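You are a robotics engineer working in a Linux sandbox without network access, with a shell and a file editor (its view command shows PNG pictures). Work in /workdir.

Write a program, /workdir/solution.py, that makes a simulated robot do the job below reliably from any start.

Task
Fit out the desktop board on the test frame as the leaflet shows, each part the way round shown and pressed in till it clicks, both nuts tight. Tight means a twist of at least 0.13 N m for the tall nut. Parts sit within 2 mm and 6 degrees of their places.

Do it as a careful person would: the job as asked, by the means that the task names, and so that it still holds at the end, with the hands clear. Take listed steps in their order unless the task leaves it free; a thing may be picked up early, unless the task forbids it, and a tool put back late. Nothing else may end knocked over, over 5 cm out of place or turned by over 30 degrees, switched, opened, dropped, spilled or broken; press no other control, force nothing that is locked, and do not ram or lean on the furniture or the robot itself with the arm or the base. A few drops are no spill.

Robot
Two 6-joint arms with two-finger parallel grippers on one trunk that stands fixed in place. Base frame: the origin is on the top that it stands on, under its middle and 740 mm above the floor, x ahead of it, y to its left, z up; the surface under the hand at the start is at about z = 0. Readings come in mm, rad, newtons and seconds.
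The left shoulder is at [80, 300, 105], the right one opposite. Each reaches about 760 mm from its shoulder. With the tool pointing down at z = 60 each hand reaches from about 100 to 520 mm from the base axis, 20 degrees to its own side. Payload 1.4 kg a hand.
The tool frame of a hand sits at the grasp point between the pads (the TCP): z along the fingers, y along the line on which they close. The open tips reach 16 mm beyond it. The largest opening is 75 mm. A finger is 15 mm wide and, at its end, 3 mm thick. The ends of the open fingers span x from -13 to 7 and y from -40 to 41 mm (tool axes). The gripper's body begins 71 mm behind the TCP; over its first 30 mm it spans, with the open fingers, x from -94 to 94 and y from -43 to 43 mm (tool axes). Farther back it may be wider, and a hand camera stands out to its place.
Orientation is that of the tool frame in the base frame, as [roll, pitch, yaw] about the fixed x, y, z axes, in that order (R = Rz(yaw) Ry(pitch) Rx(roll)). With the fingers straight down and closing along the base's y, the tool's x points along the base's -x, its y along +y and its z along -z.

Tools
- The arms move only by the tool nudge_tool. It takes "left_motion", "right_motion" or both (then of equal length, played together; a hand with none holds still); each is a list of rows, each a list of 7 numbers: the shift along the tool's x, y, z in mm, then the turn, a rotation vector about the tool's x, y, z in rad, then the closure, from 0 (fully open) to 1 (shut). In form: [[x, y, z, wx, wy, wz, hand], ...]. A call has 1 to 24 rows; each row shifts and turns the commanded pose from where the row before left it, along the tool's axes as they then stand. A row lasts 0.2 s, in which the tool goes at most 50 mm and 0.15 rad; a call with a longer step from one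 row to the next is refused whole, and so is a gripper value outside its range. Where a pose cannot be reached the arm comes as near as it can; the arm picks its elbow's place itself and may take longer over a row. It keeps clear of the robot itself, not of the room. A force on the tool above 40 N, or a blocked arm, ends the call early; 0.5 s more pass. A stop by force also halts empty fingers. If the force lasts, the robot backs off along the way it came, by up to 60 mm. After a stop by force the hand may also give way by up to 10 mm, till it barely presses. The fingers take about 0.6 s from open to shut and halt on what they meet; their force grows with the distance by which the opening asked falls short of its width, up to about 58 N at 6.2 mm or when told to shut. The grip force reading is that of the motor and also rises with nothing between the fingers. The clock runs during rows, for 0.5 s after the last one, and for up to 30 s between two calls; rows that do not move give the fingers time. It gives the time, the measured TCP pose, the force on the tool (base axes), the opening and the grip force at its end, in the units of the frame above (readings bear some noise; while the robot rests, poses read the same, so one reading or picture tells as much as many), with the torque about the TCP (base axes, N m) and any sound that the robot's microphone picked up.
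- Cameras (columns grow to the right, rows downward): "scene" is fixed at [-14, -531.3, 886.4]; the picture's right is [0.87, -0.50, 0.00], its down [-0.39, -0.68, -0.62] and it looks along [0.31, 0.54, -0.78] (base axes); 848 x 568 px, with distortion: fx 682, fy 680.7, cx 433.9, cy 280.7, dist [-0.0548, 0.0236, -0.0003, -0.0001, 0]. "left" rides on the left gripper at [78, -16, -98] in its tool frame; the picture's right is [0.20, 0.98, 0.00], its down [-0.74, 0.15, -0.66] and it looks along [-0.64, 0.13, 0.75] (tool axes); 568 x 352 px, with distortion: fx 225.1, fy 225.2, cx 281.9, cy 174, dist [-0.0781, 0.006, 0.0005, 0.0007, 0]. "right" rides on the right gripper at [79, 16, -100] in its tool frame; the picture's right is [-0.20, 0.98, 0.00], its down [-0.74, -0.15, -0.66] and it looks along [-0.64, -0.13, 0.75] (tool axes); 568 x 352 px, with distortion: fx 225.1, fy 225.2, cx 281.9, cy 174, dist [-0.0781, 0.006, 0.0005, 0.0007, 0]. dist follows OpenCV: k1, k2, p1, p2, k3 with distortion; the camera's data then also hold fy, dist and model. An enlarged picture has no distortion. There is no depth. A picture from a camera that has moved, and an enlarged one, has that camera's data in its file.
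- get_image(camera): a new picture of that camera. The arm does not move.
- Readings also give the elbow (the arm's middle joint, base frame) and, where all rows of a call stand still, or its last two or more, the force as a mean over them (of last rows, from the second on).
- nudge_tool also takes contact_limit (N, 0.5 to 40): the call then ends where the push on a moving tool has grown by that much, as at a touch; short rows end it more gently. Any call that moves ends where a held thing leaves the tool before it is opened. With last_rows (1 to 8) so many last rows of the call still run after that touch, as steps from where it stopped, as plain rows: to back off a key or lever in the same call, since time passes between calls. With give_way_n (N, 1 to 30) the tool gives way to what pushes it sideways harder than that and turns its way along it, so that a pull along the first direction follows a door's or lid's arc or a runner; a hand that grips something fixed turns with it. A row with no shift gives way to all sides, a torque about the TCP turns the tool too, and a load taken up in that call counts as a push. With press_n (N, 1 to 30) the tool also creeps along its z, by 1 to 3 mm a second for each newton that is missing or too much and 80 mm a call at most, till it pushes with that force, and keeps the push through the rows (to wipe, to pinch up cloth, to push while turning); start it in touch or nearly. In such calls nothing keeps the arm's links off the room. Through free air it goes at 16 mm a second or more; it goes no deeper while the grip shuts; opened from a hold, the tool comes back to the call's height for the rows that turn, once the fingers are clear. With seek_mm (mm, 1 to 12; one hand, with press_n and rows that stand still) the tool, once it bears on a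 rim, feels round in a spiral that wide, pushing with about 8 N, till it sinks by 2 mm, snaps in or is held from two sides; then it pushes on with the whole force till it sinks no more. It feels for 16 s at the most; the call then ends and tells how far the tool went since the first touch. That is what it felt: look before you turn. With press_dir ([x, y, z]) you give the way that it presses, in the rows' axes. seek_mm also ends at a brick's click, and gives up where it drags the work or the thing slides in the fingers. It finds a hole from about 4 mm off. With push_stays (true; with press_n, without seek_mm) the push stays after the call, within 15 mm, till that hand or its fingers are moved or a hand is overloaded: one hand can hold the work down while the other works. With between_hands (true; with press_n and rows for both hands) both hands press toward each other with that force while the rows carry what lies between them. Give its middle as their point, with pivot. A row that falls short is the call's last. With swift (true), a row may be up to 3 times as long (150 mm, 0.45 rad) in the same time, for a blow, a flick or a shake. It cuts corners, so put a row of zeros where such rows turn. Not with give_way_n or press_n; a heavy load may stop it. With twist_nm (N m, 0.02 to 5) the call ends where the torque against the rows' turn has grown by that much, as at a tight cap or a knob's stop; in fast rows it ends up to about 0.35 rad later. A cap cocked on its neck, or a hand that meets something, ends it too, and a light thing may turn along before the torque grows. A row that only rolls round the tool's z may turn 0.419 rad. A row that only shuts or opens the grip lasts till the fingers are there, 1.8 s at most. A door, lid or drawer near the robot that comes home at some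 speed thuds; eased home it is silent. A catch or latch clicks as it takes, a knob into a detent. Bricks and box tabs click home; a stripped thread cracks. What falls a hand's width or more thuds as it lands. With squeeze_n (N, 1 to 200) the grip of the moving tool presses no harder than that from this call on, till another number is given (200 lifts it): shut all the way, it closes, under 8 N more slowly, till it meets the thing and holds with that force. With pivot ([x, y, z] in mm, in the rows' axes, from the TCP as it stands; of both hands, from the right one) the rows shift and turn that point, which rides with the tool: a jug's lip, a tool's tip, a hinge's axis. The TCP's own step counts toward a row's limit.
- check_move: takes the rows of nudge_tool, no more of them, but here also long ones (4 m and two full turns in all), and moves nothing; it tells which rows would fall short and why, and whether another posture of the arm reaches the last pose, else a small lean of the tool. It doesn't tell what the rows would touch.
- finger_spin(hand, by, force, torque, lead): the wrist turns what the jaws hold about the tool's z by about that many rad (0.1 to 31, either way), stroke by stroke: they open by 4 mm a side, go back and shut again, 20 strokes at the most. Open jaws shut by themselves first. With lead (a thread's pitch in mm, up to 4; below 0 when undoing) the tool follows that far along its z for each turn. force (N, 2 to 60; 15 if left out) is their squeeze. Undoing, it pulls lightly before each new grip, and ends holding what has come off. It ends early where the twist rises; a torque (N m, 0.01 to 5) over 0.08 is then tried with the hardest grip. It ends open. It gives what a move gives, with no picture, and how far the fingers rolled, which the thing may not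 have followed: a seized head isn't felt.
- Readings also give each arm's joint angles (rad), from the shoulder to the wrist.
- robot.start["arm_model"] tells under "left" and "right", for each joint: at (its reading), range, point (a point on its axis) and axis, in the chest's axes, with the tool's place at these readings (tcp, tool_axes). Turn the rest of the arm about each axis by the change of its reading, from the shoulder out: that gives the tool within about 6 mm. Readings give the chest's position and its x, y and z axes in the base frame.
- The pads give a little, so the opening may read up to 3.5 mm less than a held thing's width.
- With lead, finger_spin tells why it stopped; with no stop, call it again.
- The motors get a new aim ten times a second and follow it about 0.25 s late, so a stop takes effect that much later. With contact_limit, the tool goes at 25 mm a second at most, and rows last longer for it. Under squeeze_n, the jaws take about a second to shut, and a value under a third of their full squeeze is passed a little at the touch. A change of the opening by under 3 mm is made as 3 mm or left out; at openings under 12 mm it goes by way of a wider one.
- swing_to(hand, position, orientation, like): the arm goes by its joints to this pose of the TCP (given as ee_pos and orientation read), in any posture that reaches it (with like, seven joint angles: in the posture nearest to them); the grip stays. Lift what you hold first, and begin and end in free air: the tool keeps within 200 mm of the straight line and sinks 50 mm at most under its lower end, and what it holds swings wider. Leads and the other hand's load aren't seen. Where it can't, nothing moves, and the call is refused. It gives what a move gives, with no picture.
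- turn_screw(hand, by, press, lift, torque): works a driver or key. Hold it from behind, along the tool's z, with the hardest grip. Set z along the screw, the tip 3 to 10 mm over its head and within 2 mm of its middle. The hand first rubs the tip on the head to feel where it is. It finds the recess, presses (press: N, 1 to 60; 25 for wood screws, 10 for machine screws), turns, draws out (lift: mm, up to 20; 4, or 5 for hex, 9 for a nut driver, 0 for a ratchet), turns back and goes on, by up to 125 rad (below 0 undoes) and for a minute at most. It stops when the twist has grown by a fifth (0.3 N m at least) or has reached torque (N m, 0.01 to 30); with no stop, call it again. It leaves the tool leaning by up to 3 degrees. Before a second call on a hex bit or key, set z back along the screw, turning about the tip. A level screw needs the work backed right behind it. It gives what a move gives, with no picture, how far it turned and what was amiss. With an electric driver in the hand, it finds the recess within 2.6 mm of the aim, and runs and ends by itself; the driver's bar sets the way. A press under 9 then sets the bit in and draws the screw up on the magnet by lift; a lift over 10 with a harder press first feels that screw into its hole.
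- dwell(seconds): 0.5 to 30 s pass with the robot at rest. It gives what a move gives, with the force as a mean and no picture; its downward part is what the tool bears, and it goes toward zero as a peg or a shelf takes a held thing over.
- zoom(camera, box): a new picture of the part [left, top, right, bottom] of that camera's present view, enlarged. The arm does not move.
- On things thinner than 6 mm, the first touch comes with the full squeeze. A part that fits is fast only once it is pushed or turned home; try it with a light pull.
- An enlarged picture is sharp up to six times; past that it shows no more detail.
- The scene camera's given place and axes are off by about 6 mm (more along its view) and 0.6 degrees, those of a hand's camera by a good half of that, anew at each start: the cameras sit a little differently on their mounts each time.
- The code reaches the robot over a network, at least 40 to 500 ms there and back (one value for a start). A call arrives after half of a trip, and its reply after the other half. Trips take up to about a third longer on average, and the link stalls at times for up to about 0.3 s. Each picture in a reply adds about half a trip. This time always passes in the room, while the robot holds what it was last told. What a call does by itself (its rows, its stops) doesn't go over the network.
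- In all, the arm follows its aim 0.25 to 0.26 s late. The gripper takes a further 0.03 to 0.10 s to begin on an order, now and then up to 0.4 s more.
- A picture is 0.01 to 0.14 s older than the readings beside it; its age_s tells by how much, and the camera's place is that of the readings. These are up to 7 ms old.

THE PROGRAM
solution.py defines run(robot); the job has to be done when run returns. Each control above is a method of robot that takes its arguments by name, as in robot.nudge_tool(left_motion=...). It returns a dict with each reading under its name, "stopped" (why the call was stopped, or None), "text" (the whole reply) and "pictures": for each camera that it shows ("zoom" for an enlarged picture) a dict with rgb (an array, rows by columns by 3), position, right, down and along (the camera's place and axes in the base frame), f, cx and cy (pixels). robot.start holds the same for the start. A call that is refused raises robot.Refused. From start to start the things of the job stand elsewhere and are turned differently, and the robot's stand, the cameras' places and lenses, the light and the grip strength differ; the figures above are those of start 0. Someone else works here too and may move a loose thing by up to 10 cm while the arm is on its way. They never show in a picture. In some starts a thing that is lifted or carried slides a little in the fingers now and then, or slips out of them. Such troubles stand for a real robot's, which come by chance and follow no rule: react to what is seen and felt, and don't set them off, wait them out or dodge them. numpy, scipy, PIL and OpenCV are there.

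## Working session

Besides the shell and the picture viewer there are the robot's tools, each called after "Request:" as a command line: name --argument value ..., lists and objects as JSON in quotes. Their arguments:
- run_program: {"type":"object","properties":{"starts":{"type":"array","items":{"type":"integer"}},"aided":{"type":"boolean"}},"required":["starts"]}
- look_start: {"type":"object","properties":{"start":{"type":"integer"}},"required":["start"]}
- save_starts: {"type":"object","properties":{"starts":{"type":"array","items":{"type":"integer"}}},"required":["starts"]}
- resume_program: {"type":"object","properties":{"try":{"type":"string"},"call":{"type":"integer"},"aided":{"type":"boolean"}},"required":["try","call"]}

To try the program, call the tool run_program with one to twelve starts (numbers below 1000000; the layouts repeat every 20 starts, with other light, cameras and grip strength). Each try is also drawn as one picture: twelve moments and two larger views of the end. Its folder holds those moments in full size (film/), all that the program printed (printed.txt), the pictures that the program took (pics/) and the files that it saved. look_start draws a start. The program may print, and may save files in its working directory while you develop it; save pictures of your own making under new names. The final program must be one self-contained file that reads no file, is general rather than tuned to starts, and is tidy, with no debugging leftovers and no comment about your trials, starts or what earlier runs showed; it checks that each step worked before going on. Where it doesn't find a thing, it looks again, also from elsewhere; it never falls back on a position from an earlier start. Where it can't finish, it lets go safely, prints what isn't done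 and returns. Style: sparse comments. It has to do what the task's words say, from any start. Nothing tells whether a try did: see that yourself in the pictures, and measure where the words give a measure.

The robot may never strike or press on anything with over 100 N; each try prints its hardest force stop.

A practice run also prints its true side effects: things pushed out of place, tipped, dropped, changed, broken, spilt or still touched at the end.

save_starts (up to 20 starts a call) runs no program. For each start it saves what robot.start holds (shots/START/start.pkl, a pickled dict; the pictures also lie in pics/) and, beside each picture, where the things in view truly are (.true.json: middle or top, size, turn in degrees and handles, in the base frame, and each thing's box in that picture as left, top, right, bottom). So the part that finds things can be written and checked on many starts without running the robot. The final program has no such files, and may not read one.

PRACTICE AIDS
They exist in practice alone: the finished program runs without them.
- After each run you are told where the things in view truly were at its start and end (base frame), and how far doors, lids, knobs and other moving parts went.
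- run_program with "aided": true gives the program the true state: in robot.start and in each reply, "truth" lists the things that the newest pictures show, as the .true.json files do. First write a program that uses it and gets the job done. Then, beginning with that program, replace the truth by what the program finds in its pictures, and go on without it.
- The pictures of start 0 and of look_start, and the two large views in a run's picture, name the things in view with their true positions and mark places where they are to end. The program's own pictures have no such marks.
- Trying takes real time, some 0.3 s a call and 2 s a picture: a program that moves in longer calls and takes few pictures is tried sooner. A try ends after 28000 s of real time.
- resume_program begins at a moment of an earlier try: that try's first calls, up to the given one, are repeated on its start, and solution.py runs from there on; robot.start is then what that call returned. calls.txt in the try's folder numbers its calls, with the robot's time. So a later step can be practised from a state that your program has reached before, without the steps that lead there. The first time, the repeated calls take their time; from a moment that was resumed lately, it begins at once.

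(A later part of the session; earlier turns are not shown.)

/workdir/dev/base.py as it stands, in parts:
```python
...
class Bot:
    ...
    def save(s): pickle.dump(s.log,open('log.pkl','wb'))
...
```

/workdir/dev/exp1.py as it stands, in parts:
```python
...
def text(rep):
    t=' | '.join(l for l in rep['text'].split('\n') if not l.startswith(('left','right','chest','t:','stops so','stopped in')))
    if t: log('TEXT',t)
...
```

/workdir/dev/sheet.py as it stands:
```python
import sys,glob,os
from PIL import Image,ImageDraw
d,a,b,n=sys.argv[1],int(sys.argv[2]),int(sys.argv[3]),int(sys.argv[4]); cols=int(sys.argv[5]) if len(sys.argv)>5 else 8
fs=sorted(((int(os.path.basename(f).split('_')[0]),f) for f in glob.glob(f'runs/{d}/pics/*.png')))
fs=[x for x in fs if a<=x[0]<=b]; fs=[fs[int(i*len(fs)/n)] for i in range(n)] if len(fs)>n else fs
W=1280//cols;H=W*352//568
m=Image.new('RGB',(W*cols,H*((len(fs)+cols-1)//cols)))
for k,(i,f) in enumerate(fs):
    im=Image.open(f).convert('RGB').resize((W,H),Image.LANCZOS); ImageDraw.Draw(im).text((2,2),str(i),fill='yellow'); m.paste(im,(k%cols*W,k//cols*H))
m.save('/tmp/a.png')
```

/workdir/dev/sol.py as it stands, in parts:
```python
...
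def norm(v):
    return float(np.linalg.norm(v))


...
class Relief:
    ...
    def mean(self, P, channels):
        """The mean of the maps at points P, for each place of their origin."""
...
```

View /workdir/runs/037_start155/film.png

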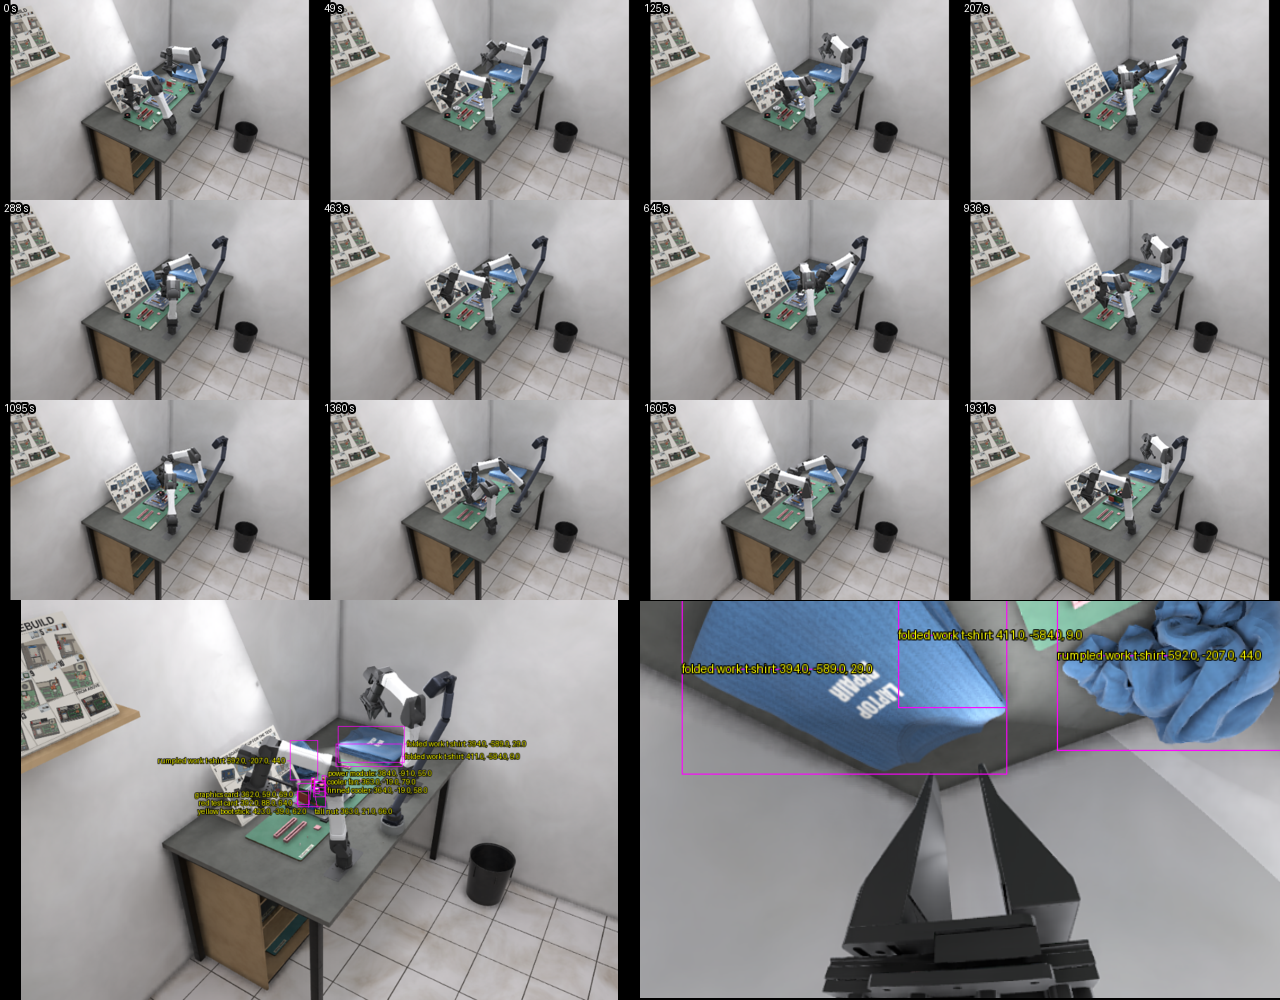

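View /tmp/a.png

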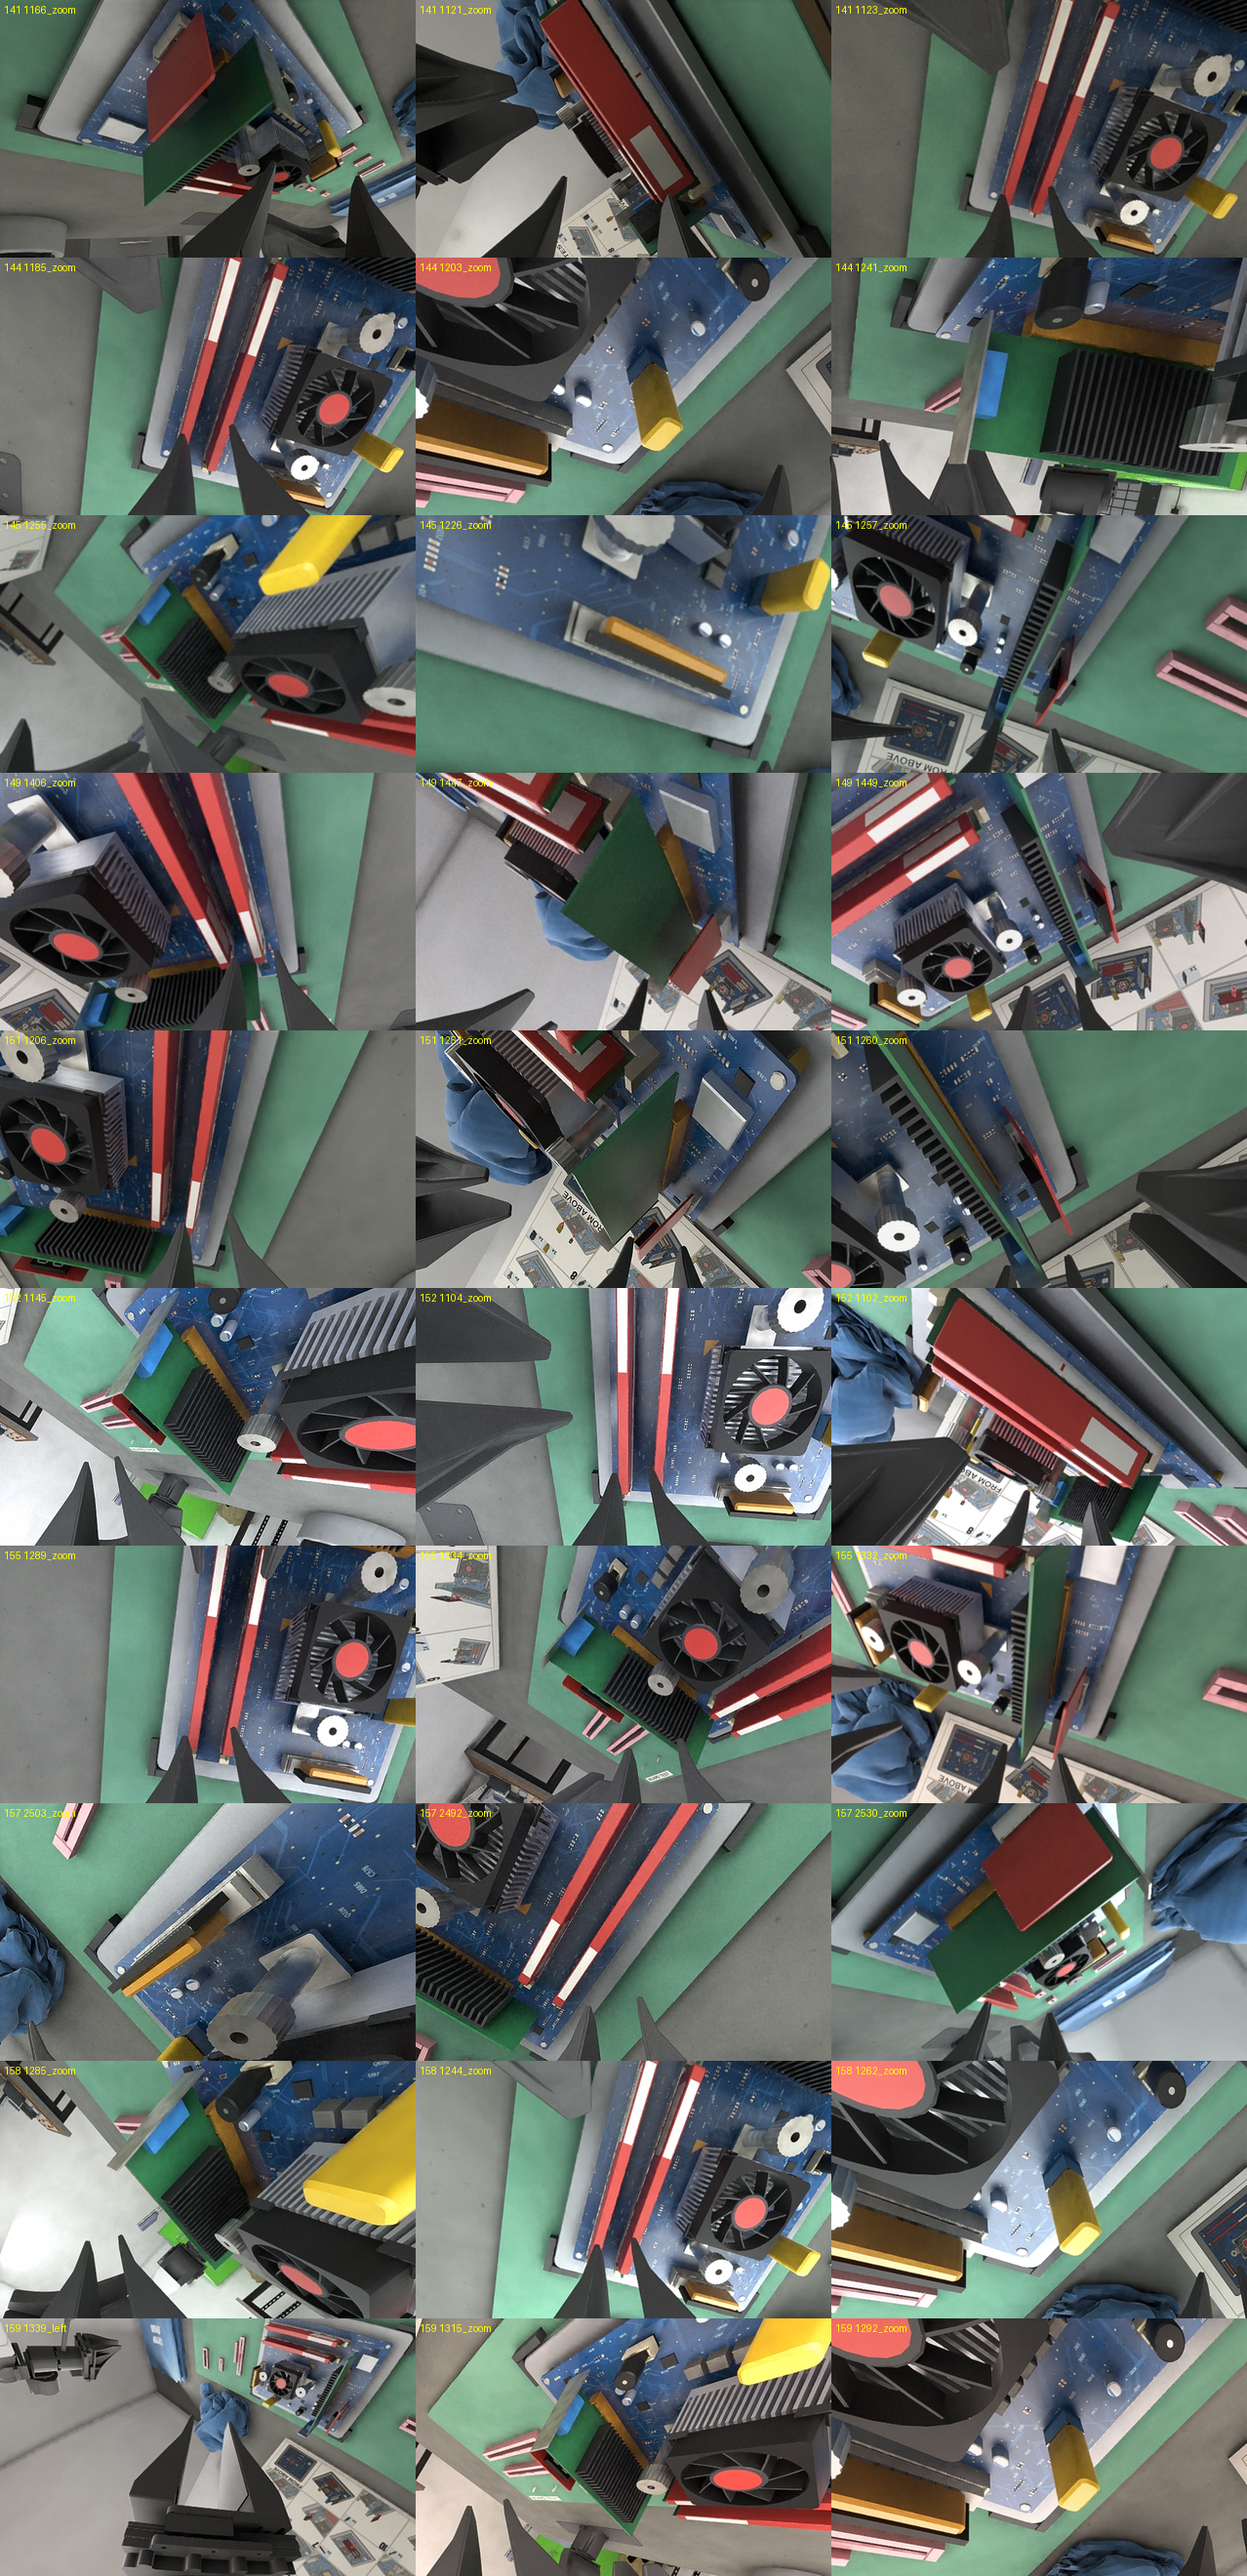

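```bash
cd /workdir; python3 - <<'E'
import numpy as np
end={'cooler':(364,-19,58),'nut1':(363,-59,66),'nut2':(363,21,66),'fan':(363,-19,79),'mem1':(284,-24,49),'mem2':(309,-24,50),'gfx':(362,59,69),'test':(392,88,64),'power':(384,-91,55),'beeper':(424,24,48),'boot':(423,-39,62)}
ref={'cooler':(364,-19,55),'nut1':(363,-58,63),'nut2':(363,22,63),'fan':(364,-19,76),'mem1':(284,-24,48),'mem2':(309,-24,48),'gfx':(362,59,66),'test':(391,89,60),'power':(385,-90,51),'beeper':(423,25,44),'boot':(423,-38,57)}
A=np.array([ref[k] for k in end],float);B=np.array(list(end.values()),float)
from scipy.spatial.transform import Rotation as R
r,_=R.align_vectors(B-B.mean(0),A-A.mean(0)); print('turn deg',np.degrees(r.as_rotvec()).round(2),'shift',(B-A).mean(0).round(1))
print({k:round(float(v),1) for k,v in zip(end,np.linalg.norm(r.apply(A-A.mean(0))+B.mean(0)-B,axis=1))})
E
python3 dev/sheet.py 037_start155 965 1064 30 5
```

```text
turn deg [-0.12 -1.47 -0.51] shift [ 0.  -0.5  3.2]
{'cooler': 0.5, 'nut1': 0.8, 'nut2': 0.5, 'fan': 0.7, 'mem1': 0.2, 'mem2': 0.3, 'gfx': 0.6, 'test': 0.5, 'power': 0.5, 'beeper': 0.7, 'boot': 0.4}
```

View /tmp/a.png

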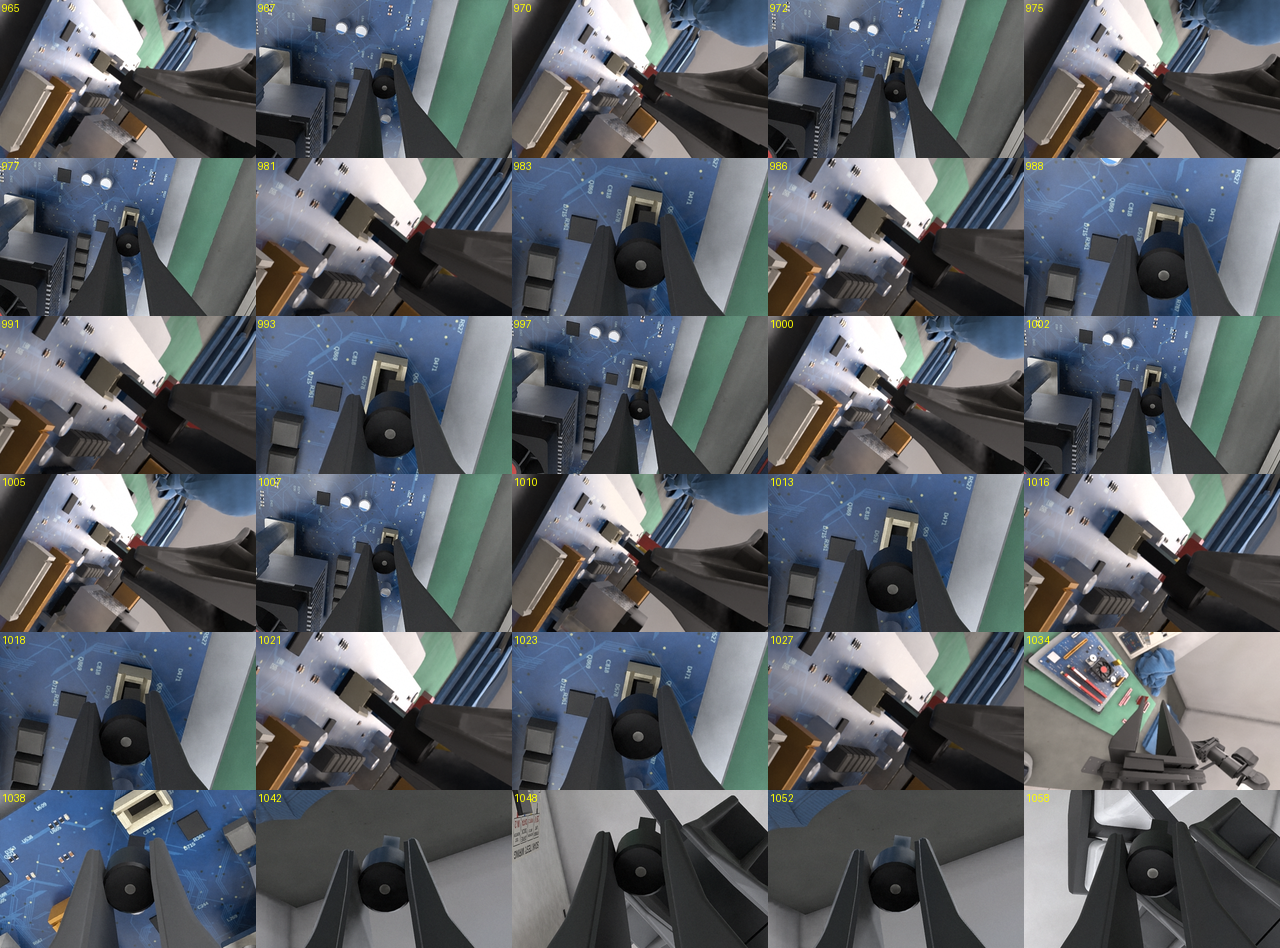

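```bash
cd /workdir; cmp solution.py dev/sol_037.py && echo identical; wc -l solution.py; python3 -m py_compile solution.py && echo compiles; grep -nE "open\(|np\.load|imread|imwrite|pickle|truth|\.save\(" solution.py | head; ls; ls -dt */ | head
```

```text
identical
2586 solution.py
compiles
__pycache__
dev
pics
runs
shots
solution.py
src
start0
__pycache__/
runs/
dev/
src/
shots/
pics/
start0/
```

```bash
cd /workdir; ls runs | tail -8; ls runs/*037* | head -30
```

```text
037_start145
037_start149
037_start151
037_start152
037_start155
037_start157
037_start158
037_start159
runs/037_start141:
calls.txt
film
film.png
pics
printed.txt
solution.py

runs/037_start144:
calls.txt
film
film.png
pics
printed.txt
solution.py

runs/037_start145:
calls.txt
film
film.png
pics
printed.txt
solution.py

runs/037_start149:
calls.txt
film
film.png
pics
printed.txt
```

```bash
cd /workdir/runs/037_start155; cat printed.txt | head -60; wc -l calls.txt; head -5 calls.txt | cut -c1-400; ls film; ls pics | wc -l
```

```text
beeper: the beeper does not enter its socket
beeper: data must be finite, check for nan or inf values
beeper: the left arm cannot go straight there
beeper: the left arm cannot go straight there
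The board is fitted out.
1286 calls.txt
1 1.7 s nudge_tool
2 4.3 s nudge_tool
3 4.3 s get_image
4 5.6 s nudge_tool
5 5.7 s zoom
00_0s.png
01_49s.png
02_125s.png
03_207s.png
04_288s.png
05_463s.png
06_645s.png
07_936s.png
08_1095s.png
09_1360s.png
10_1605s.png
11_1931s.png
1382
```

View /workdir/runs/037_start155/film.png

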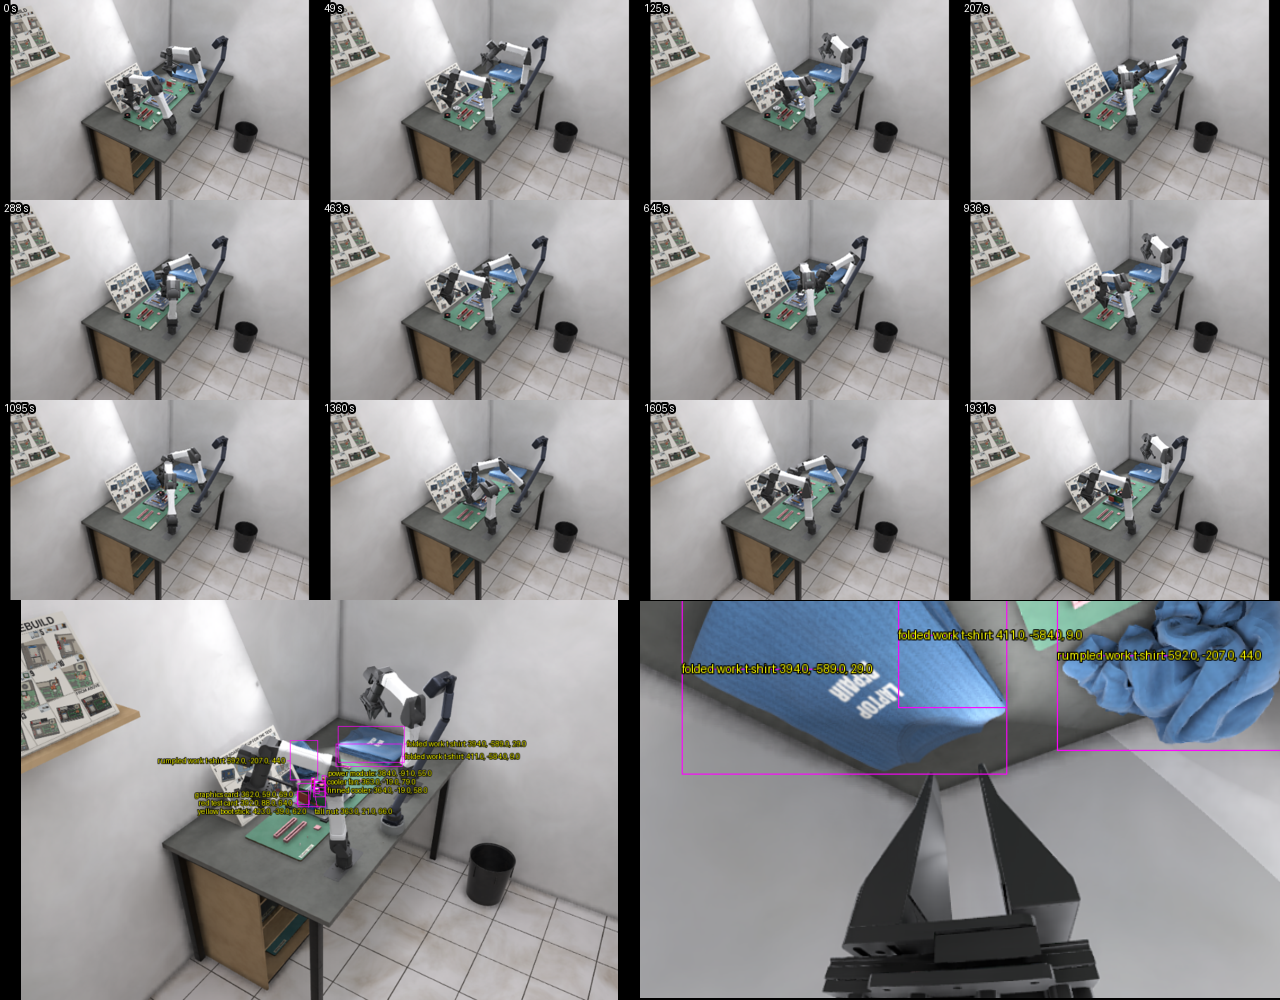

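```bash
cd /workdir; cmp solution.py dev/sol_037.py && echo identical; cat dev/sheet.py; ls runs/037_start155/pics | tail -60; tail -5 runs/037_start155/calls.txt
```

```text
identical
import sys,glob,os
from PIL import Image,ImageDraw
d,a,b,n=sys.argv[1],int(sys.argv[2]),int(sys.argv[3]),int(sys.argv[4]); cols=int(sys.argv[5]) if len(sys.argv)>5 else 8
fs=sorted(((int(os.path.basename(f).split('_')[0]),f) for f in glob.glob(f'runs/{d}/pics/*.png')))
fs=[x for x in fs if a<=x[0]<=b]; fs=[fs[int(i*len(fs)/n)] for i in range(n)] if len(fs)>n else fs
W=1280//cols;H=W*352//568
m=Image.new('RGB',(W*cols,H*((len(fs)+cols-1)//cols)))
for k,(i,f) in enumerate(fs):
    im=Image.open(f).convert('RGB').resize((W,H),Image.LANCZOS); ImageDraw.Draw(im).text((2,2),str(i),fill='yellow'); m.paste(im,(k%cols*W,k//cols*H))
m.save('/tmp/a.png')
962_zoom.json
962_zoom.png
963_zoom.json
963_zoom.png
965_zoom.json
965_zoom.png
966_zoom.json
966_zoom.png
967_zoom.json
967_zoom.png
968_zoom.json
968_zoom.png
970_zoom.json
970_zoom.png
971_zoom.json
971_zoom.png
972_zoom.json
972_zoom.png
973_zoom.json
973_zoom.png
975_zoom.json
975_zoom.png
976_zoom.json
976_zoom.png
977_zoom.json
977_zoom.png
978_zoom.json
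978_zoom.png
980_zoom.json
980_zoom.png
981_zoom.json
981_zoom.png
982_zoom.json
982_zoom.png
983_zoom.json
983_zoom.png
985_zoom.json
985_zoom.png
986_zoom.json
986_zoom.png
987_zoom.json
987_zoom.png
988_zoom.json
988_zoom.png
990_zoom.json
990_zoom.png
991_zoom.json
991_zoom.png
992_zoom.json
992_zoom.png
993_zoom.json
993_zoom.png
995_zoom.json
995_zoom.png
996_zoom.json
996_zoom.png
997_zoom.json
997_zoom.png
998_zoom.json
998_zoom.png
1282 1920.4 s zoom
1283 1920.5 s zoom
1284 1920.6 s zoom
1285 1925.5 s nudge_tool
1286 1930.6 s nudge_tool
```

```bash
cd /workdir; python3 dev/sheet.py 037_start155 1058 1290 30 5; ls runs/037_start155/pics | grep -E "scene|left|right" | grep png | sort -n | tr '\n' ' '
```

```text
000_left.png 000_right.png 000_scene.png 003_left.png 009_left.png 039_right.png 044_right.png 1034_left.png 1041_left.png 1051_left.png 1062_left.png 
```

View /tmp/a.png

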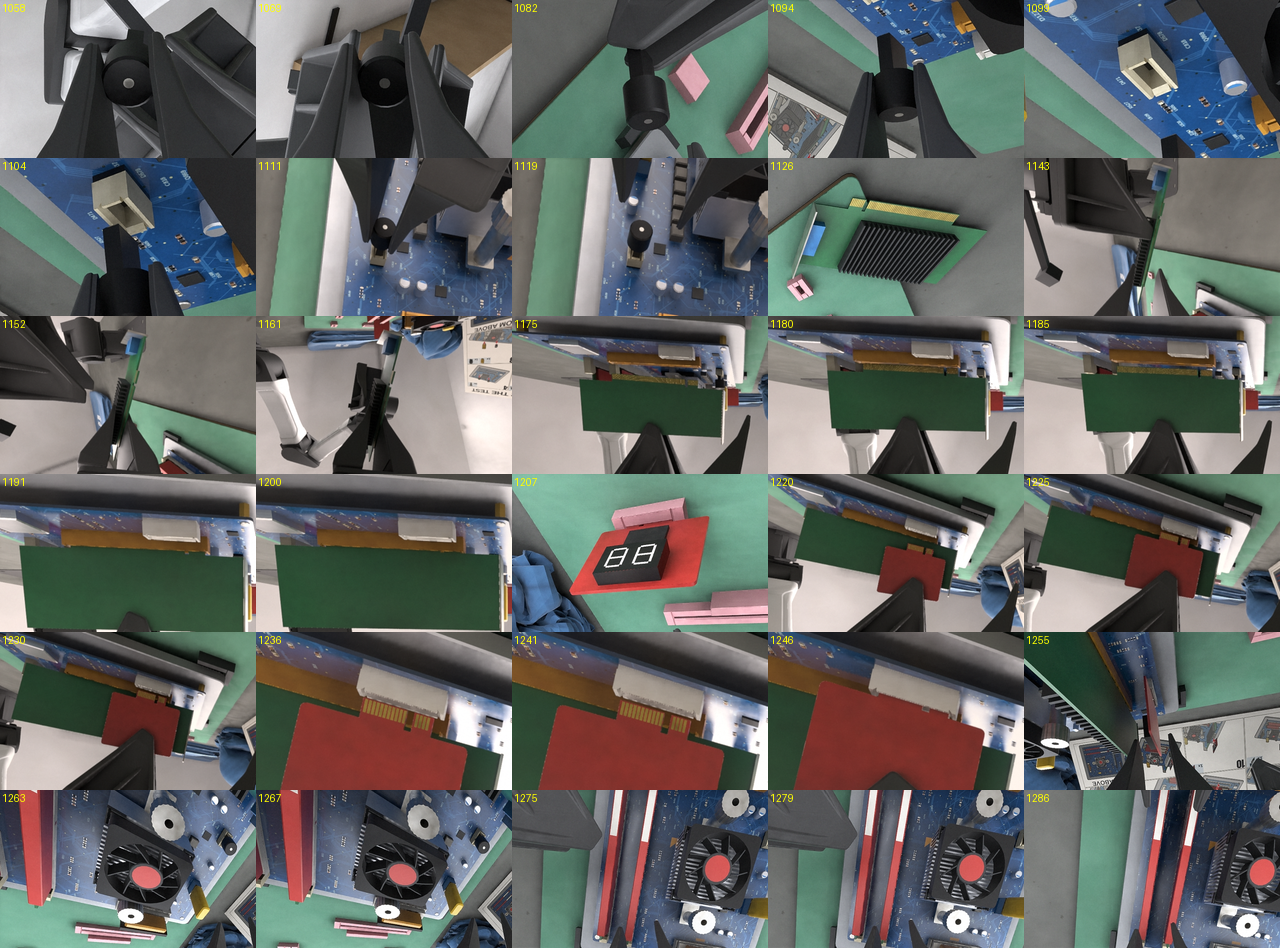

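```bash
cd /workdir; python3 - <<'E'
from PIL import Image,ImageDraw
import glob,os
ids=[1220,1230,1255,1263,1094,1111]
W,H=640,397
m=Image.new('RGB',(W*2,H*3))
for k,i in enumerate(ids):
    f=glob.glob(f'runs/037_start155/pics/{i}_*.png')[0]
    im=Image.open(f).convert('RGB').resize((W,H),Image.LANCZOS); ImageDraw.Draw(im).text((2,2),str(i),fill='yellow'); m.paste(im,(k%2*W,k//2*H))
m.save('/tmp/b.png')
E
```

```text
(no output)
```

View /tmp/b.png

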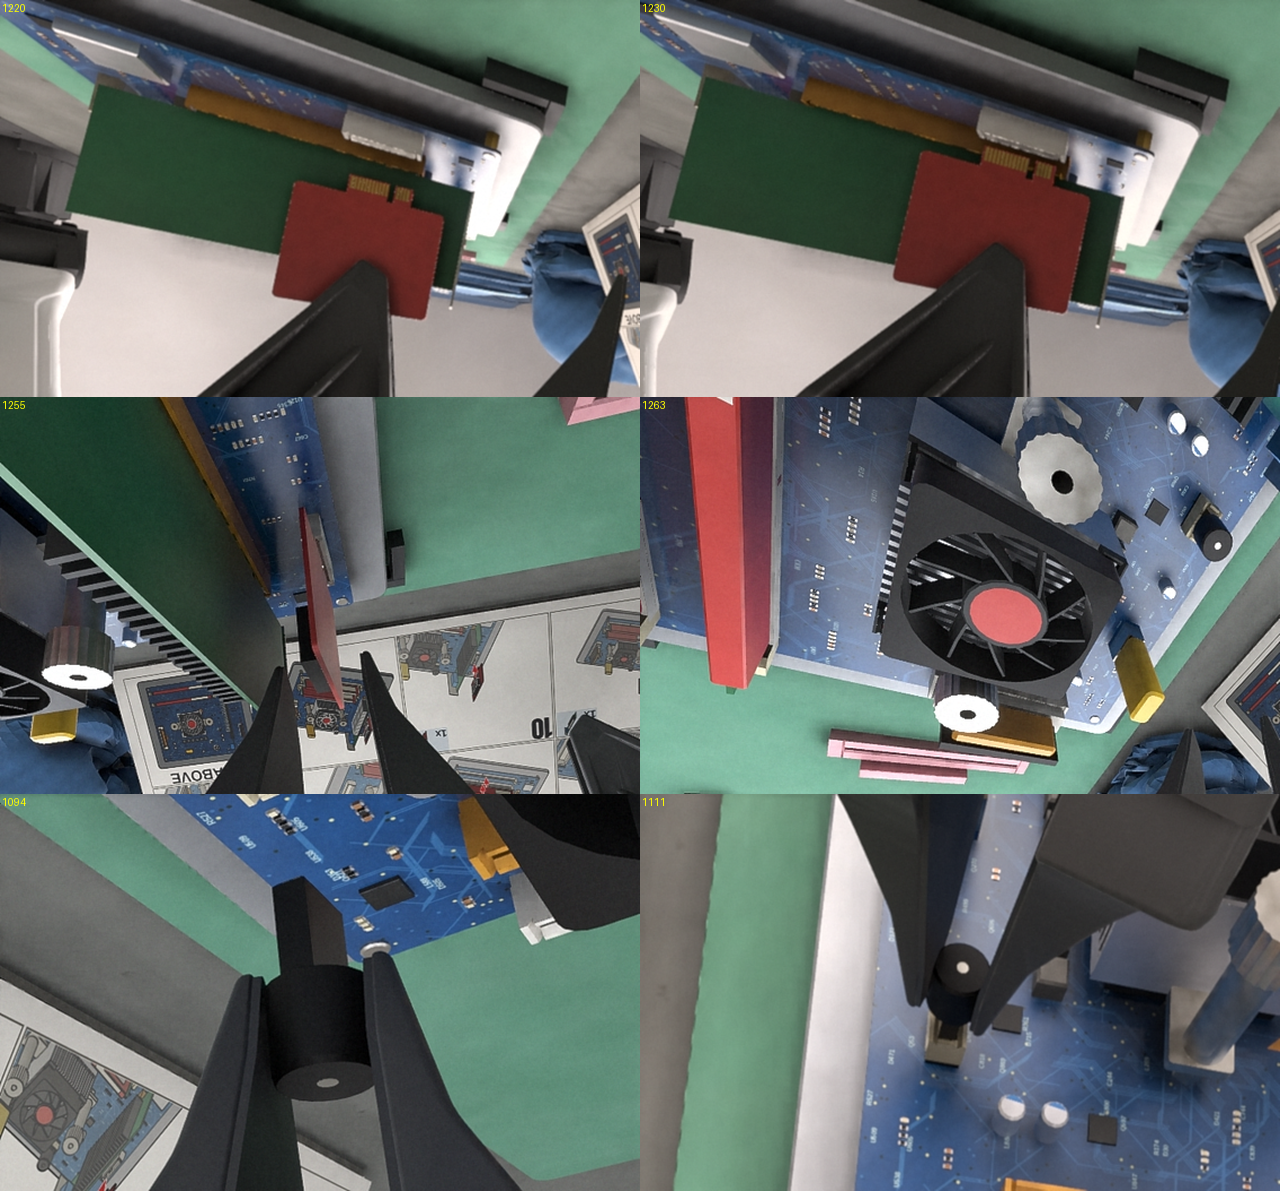

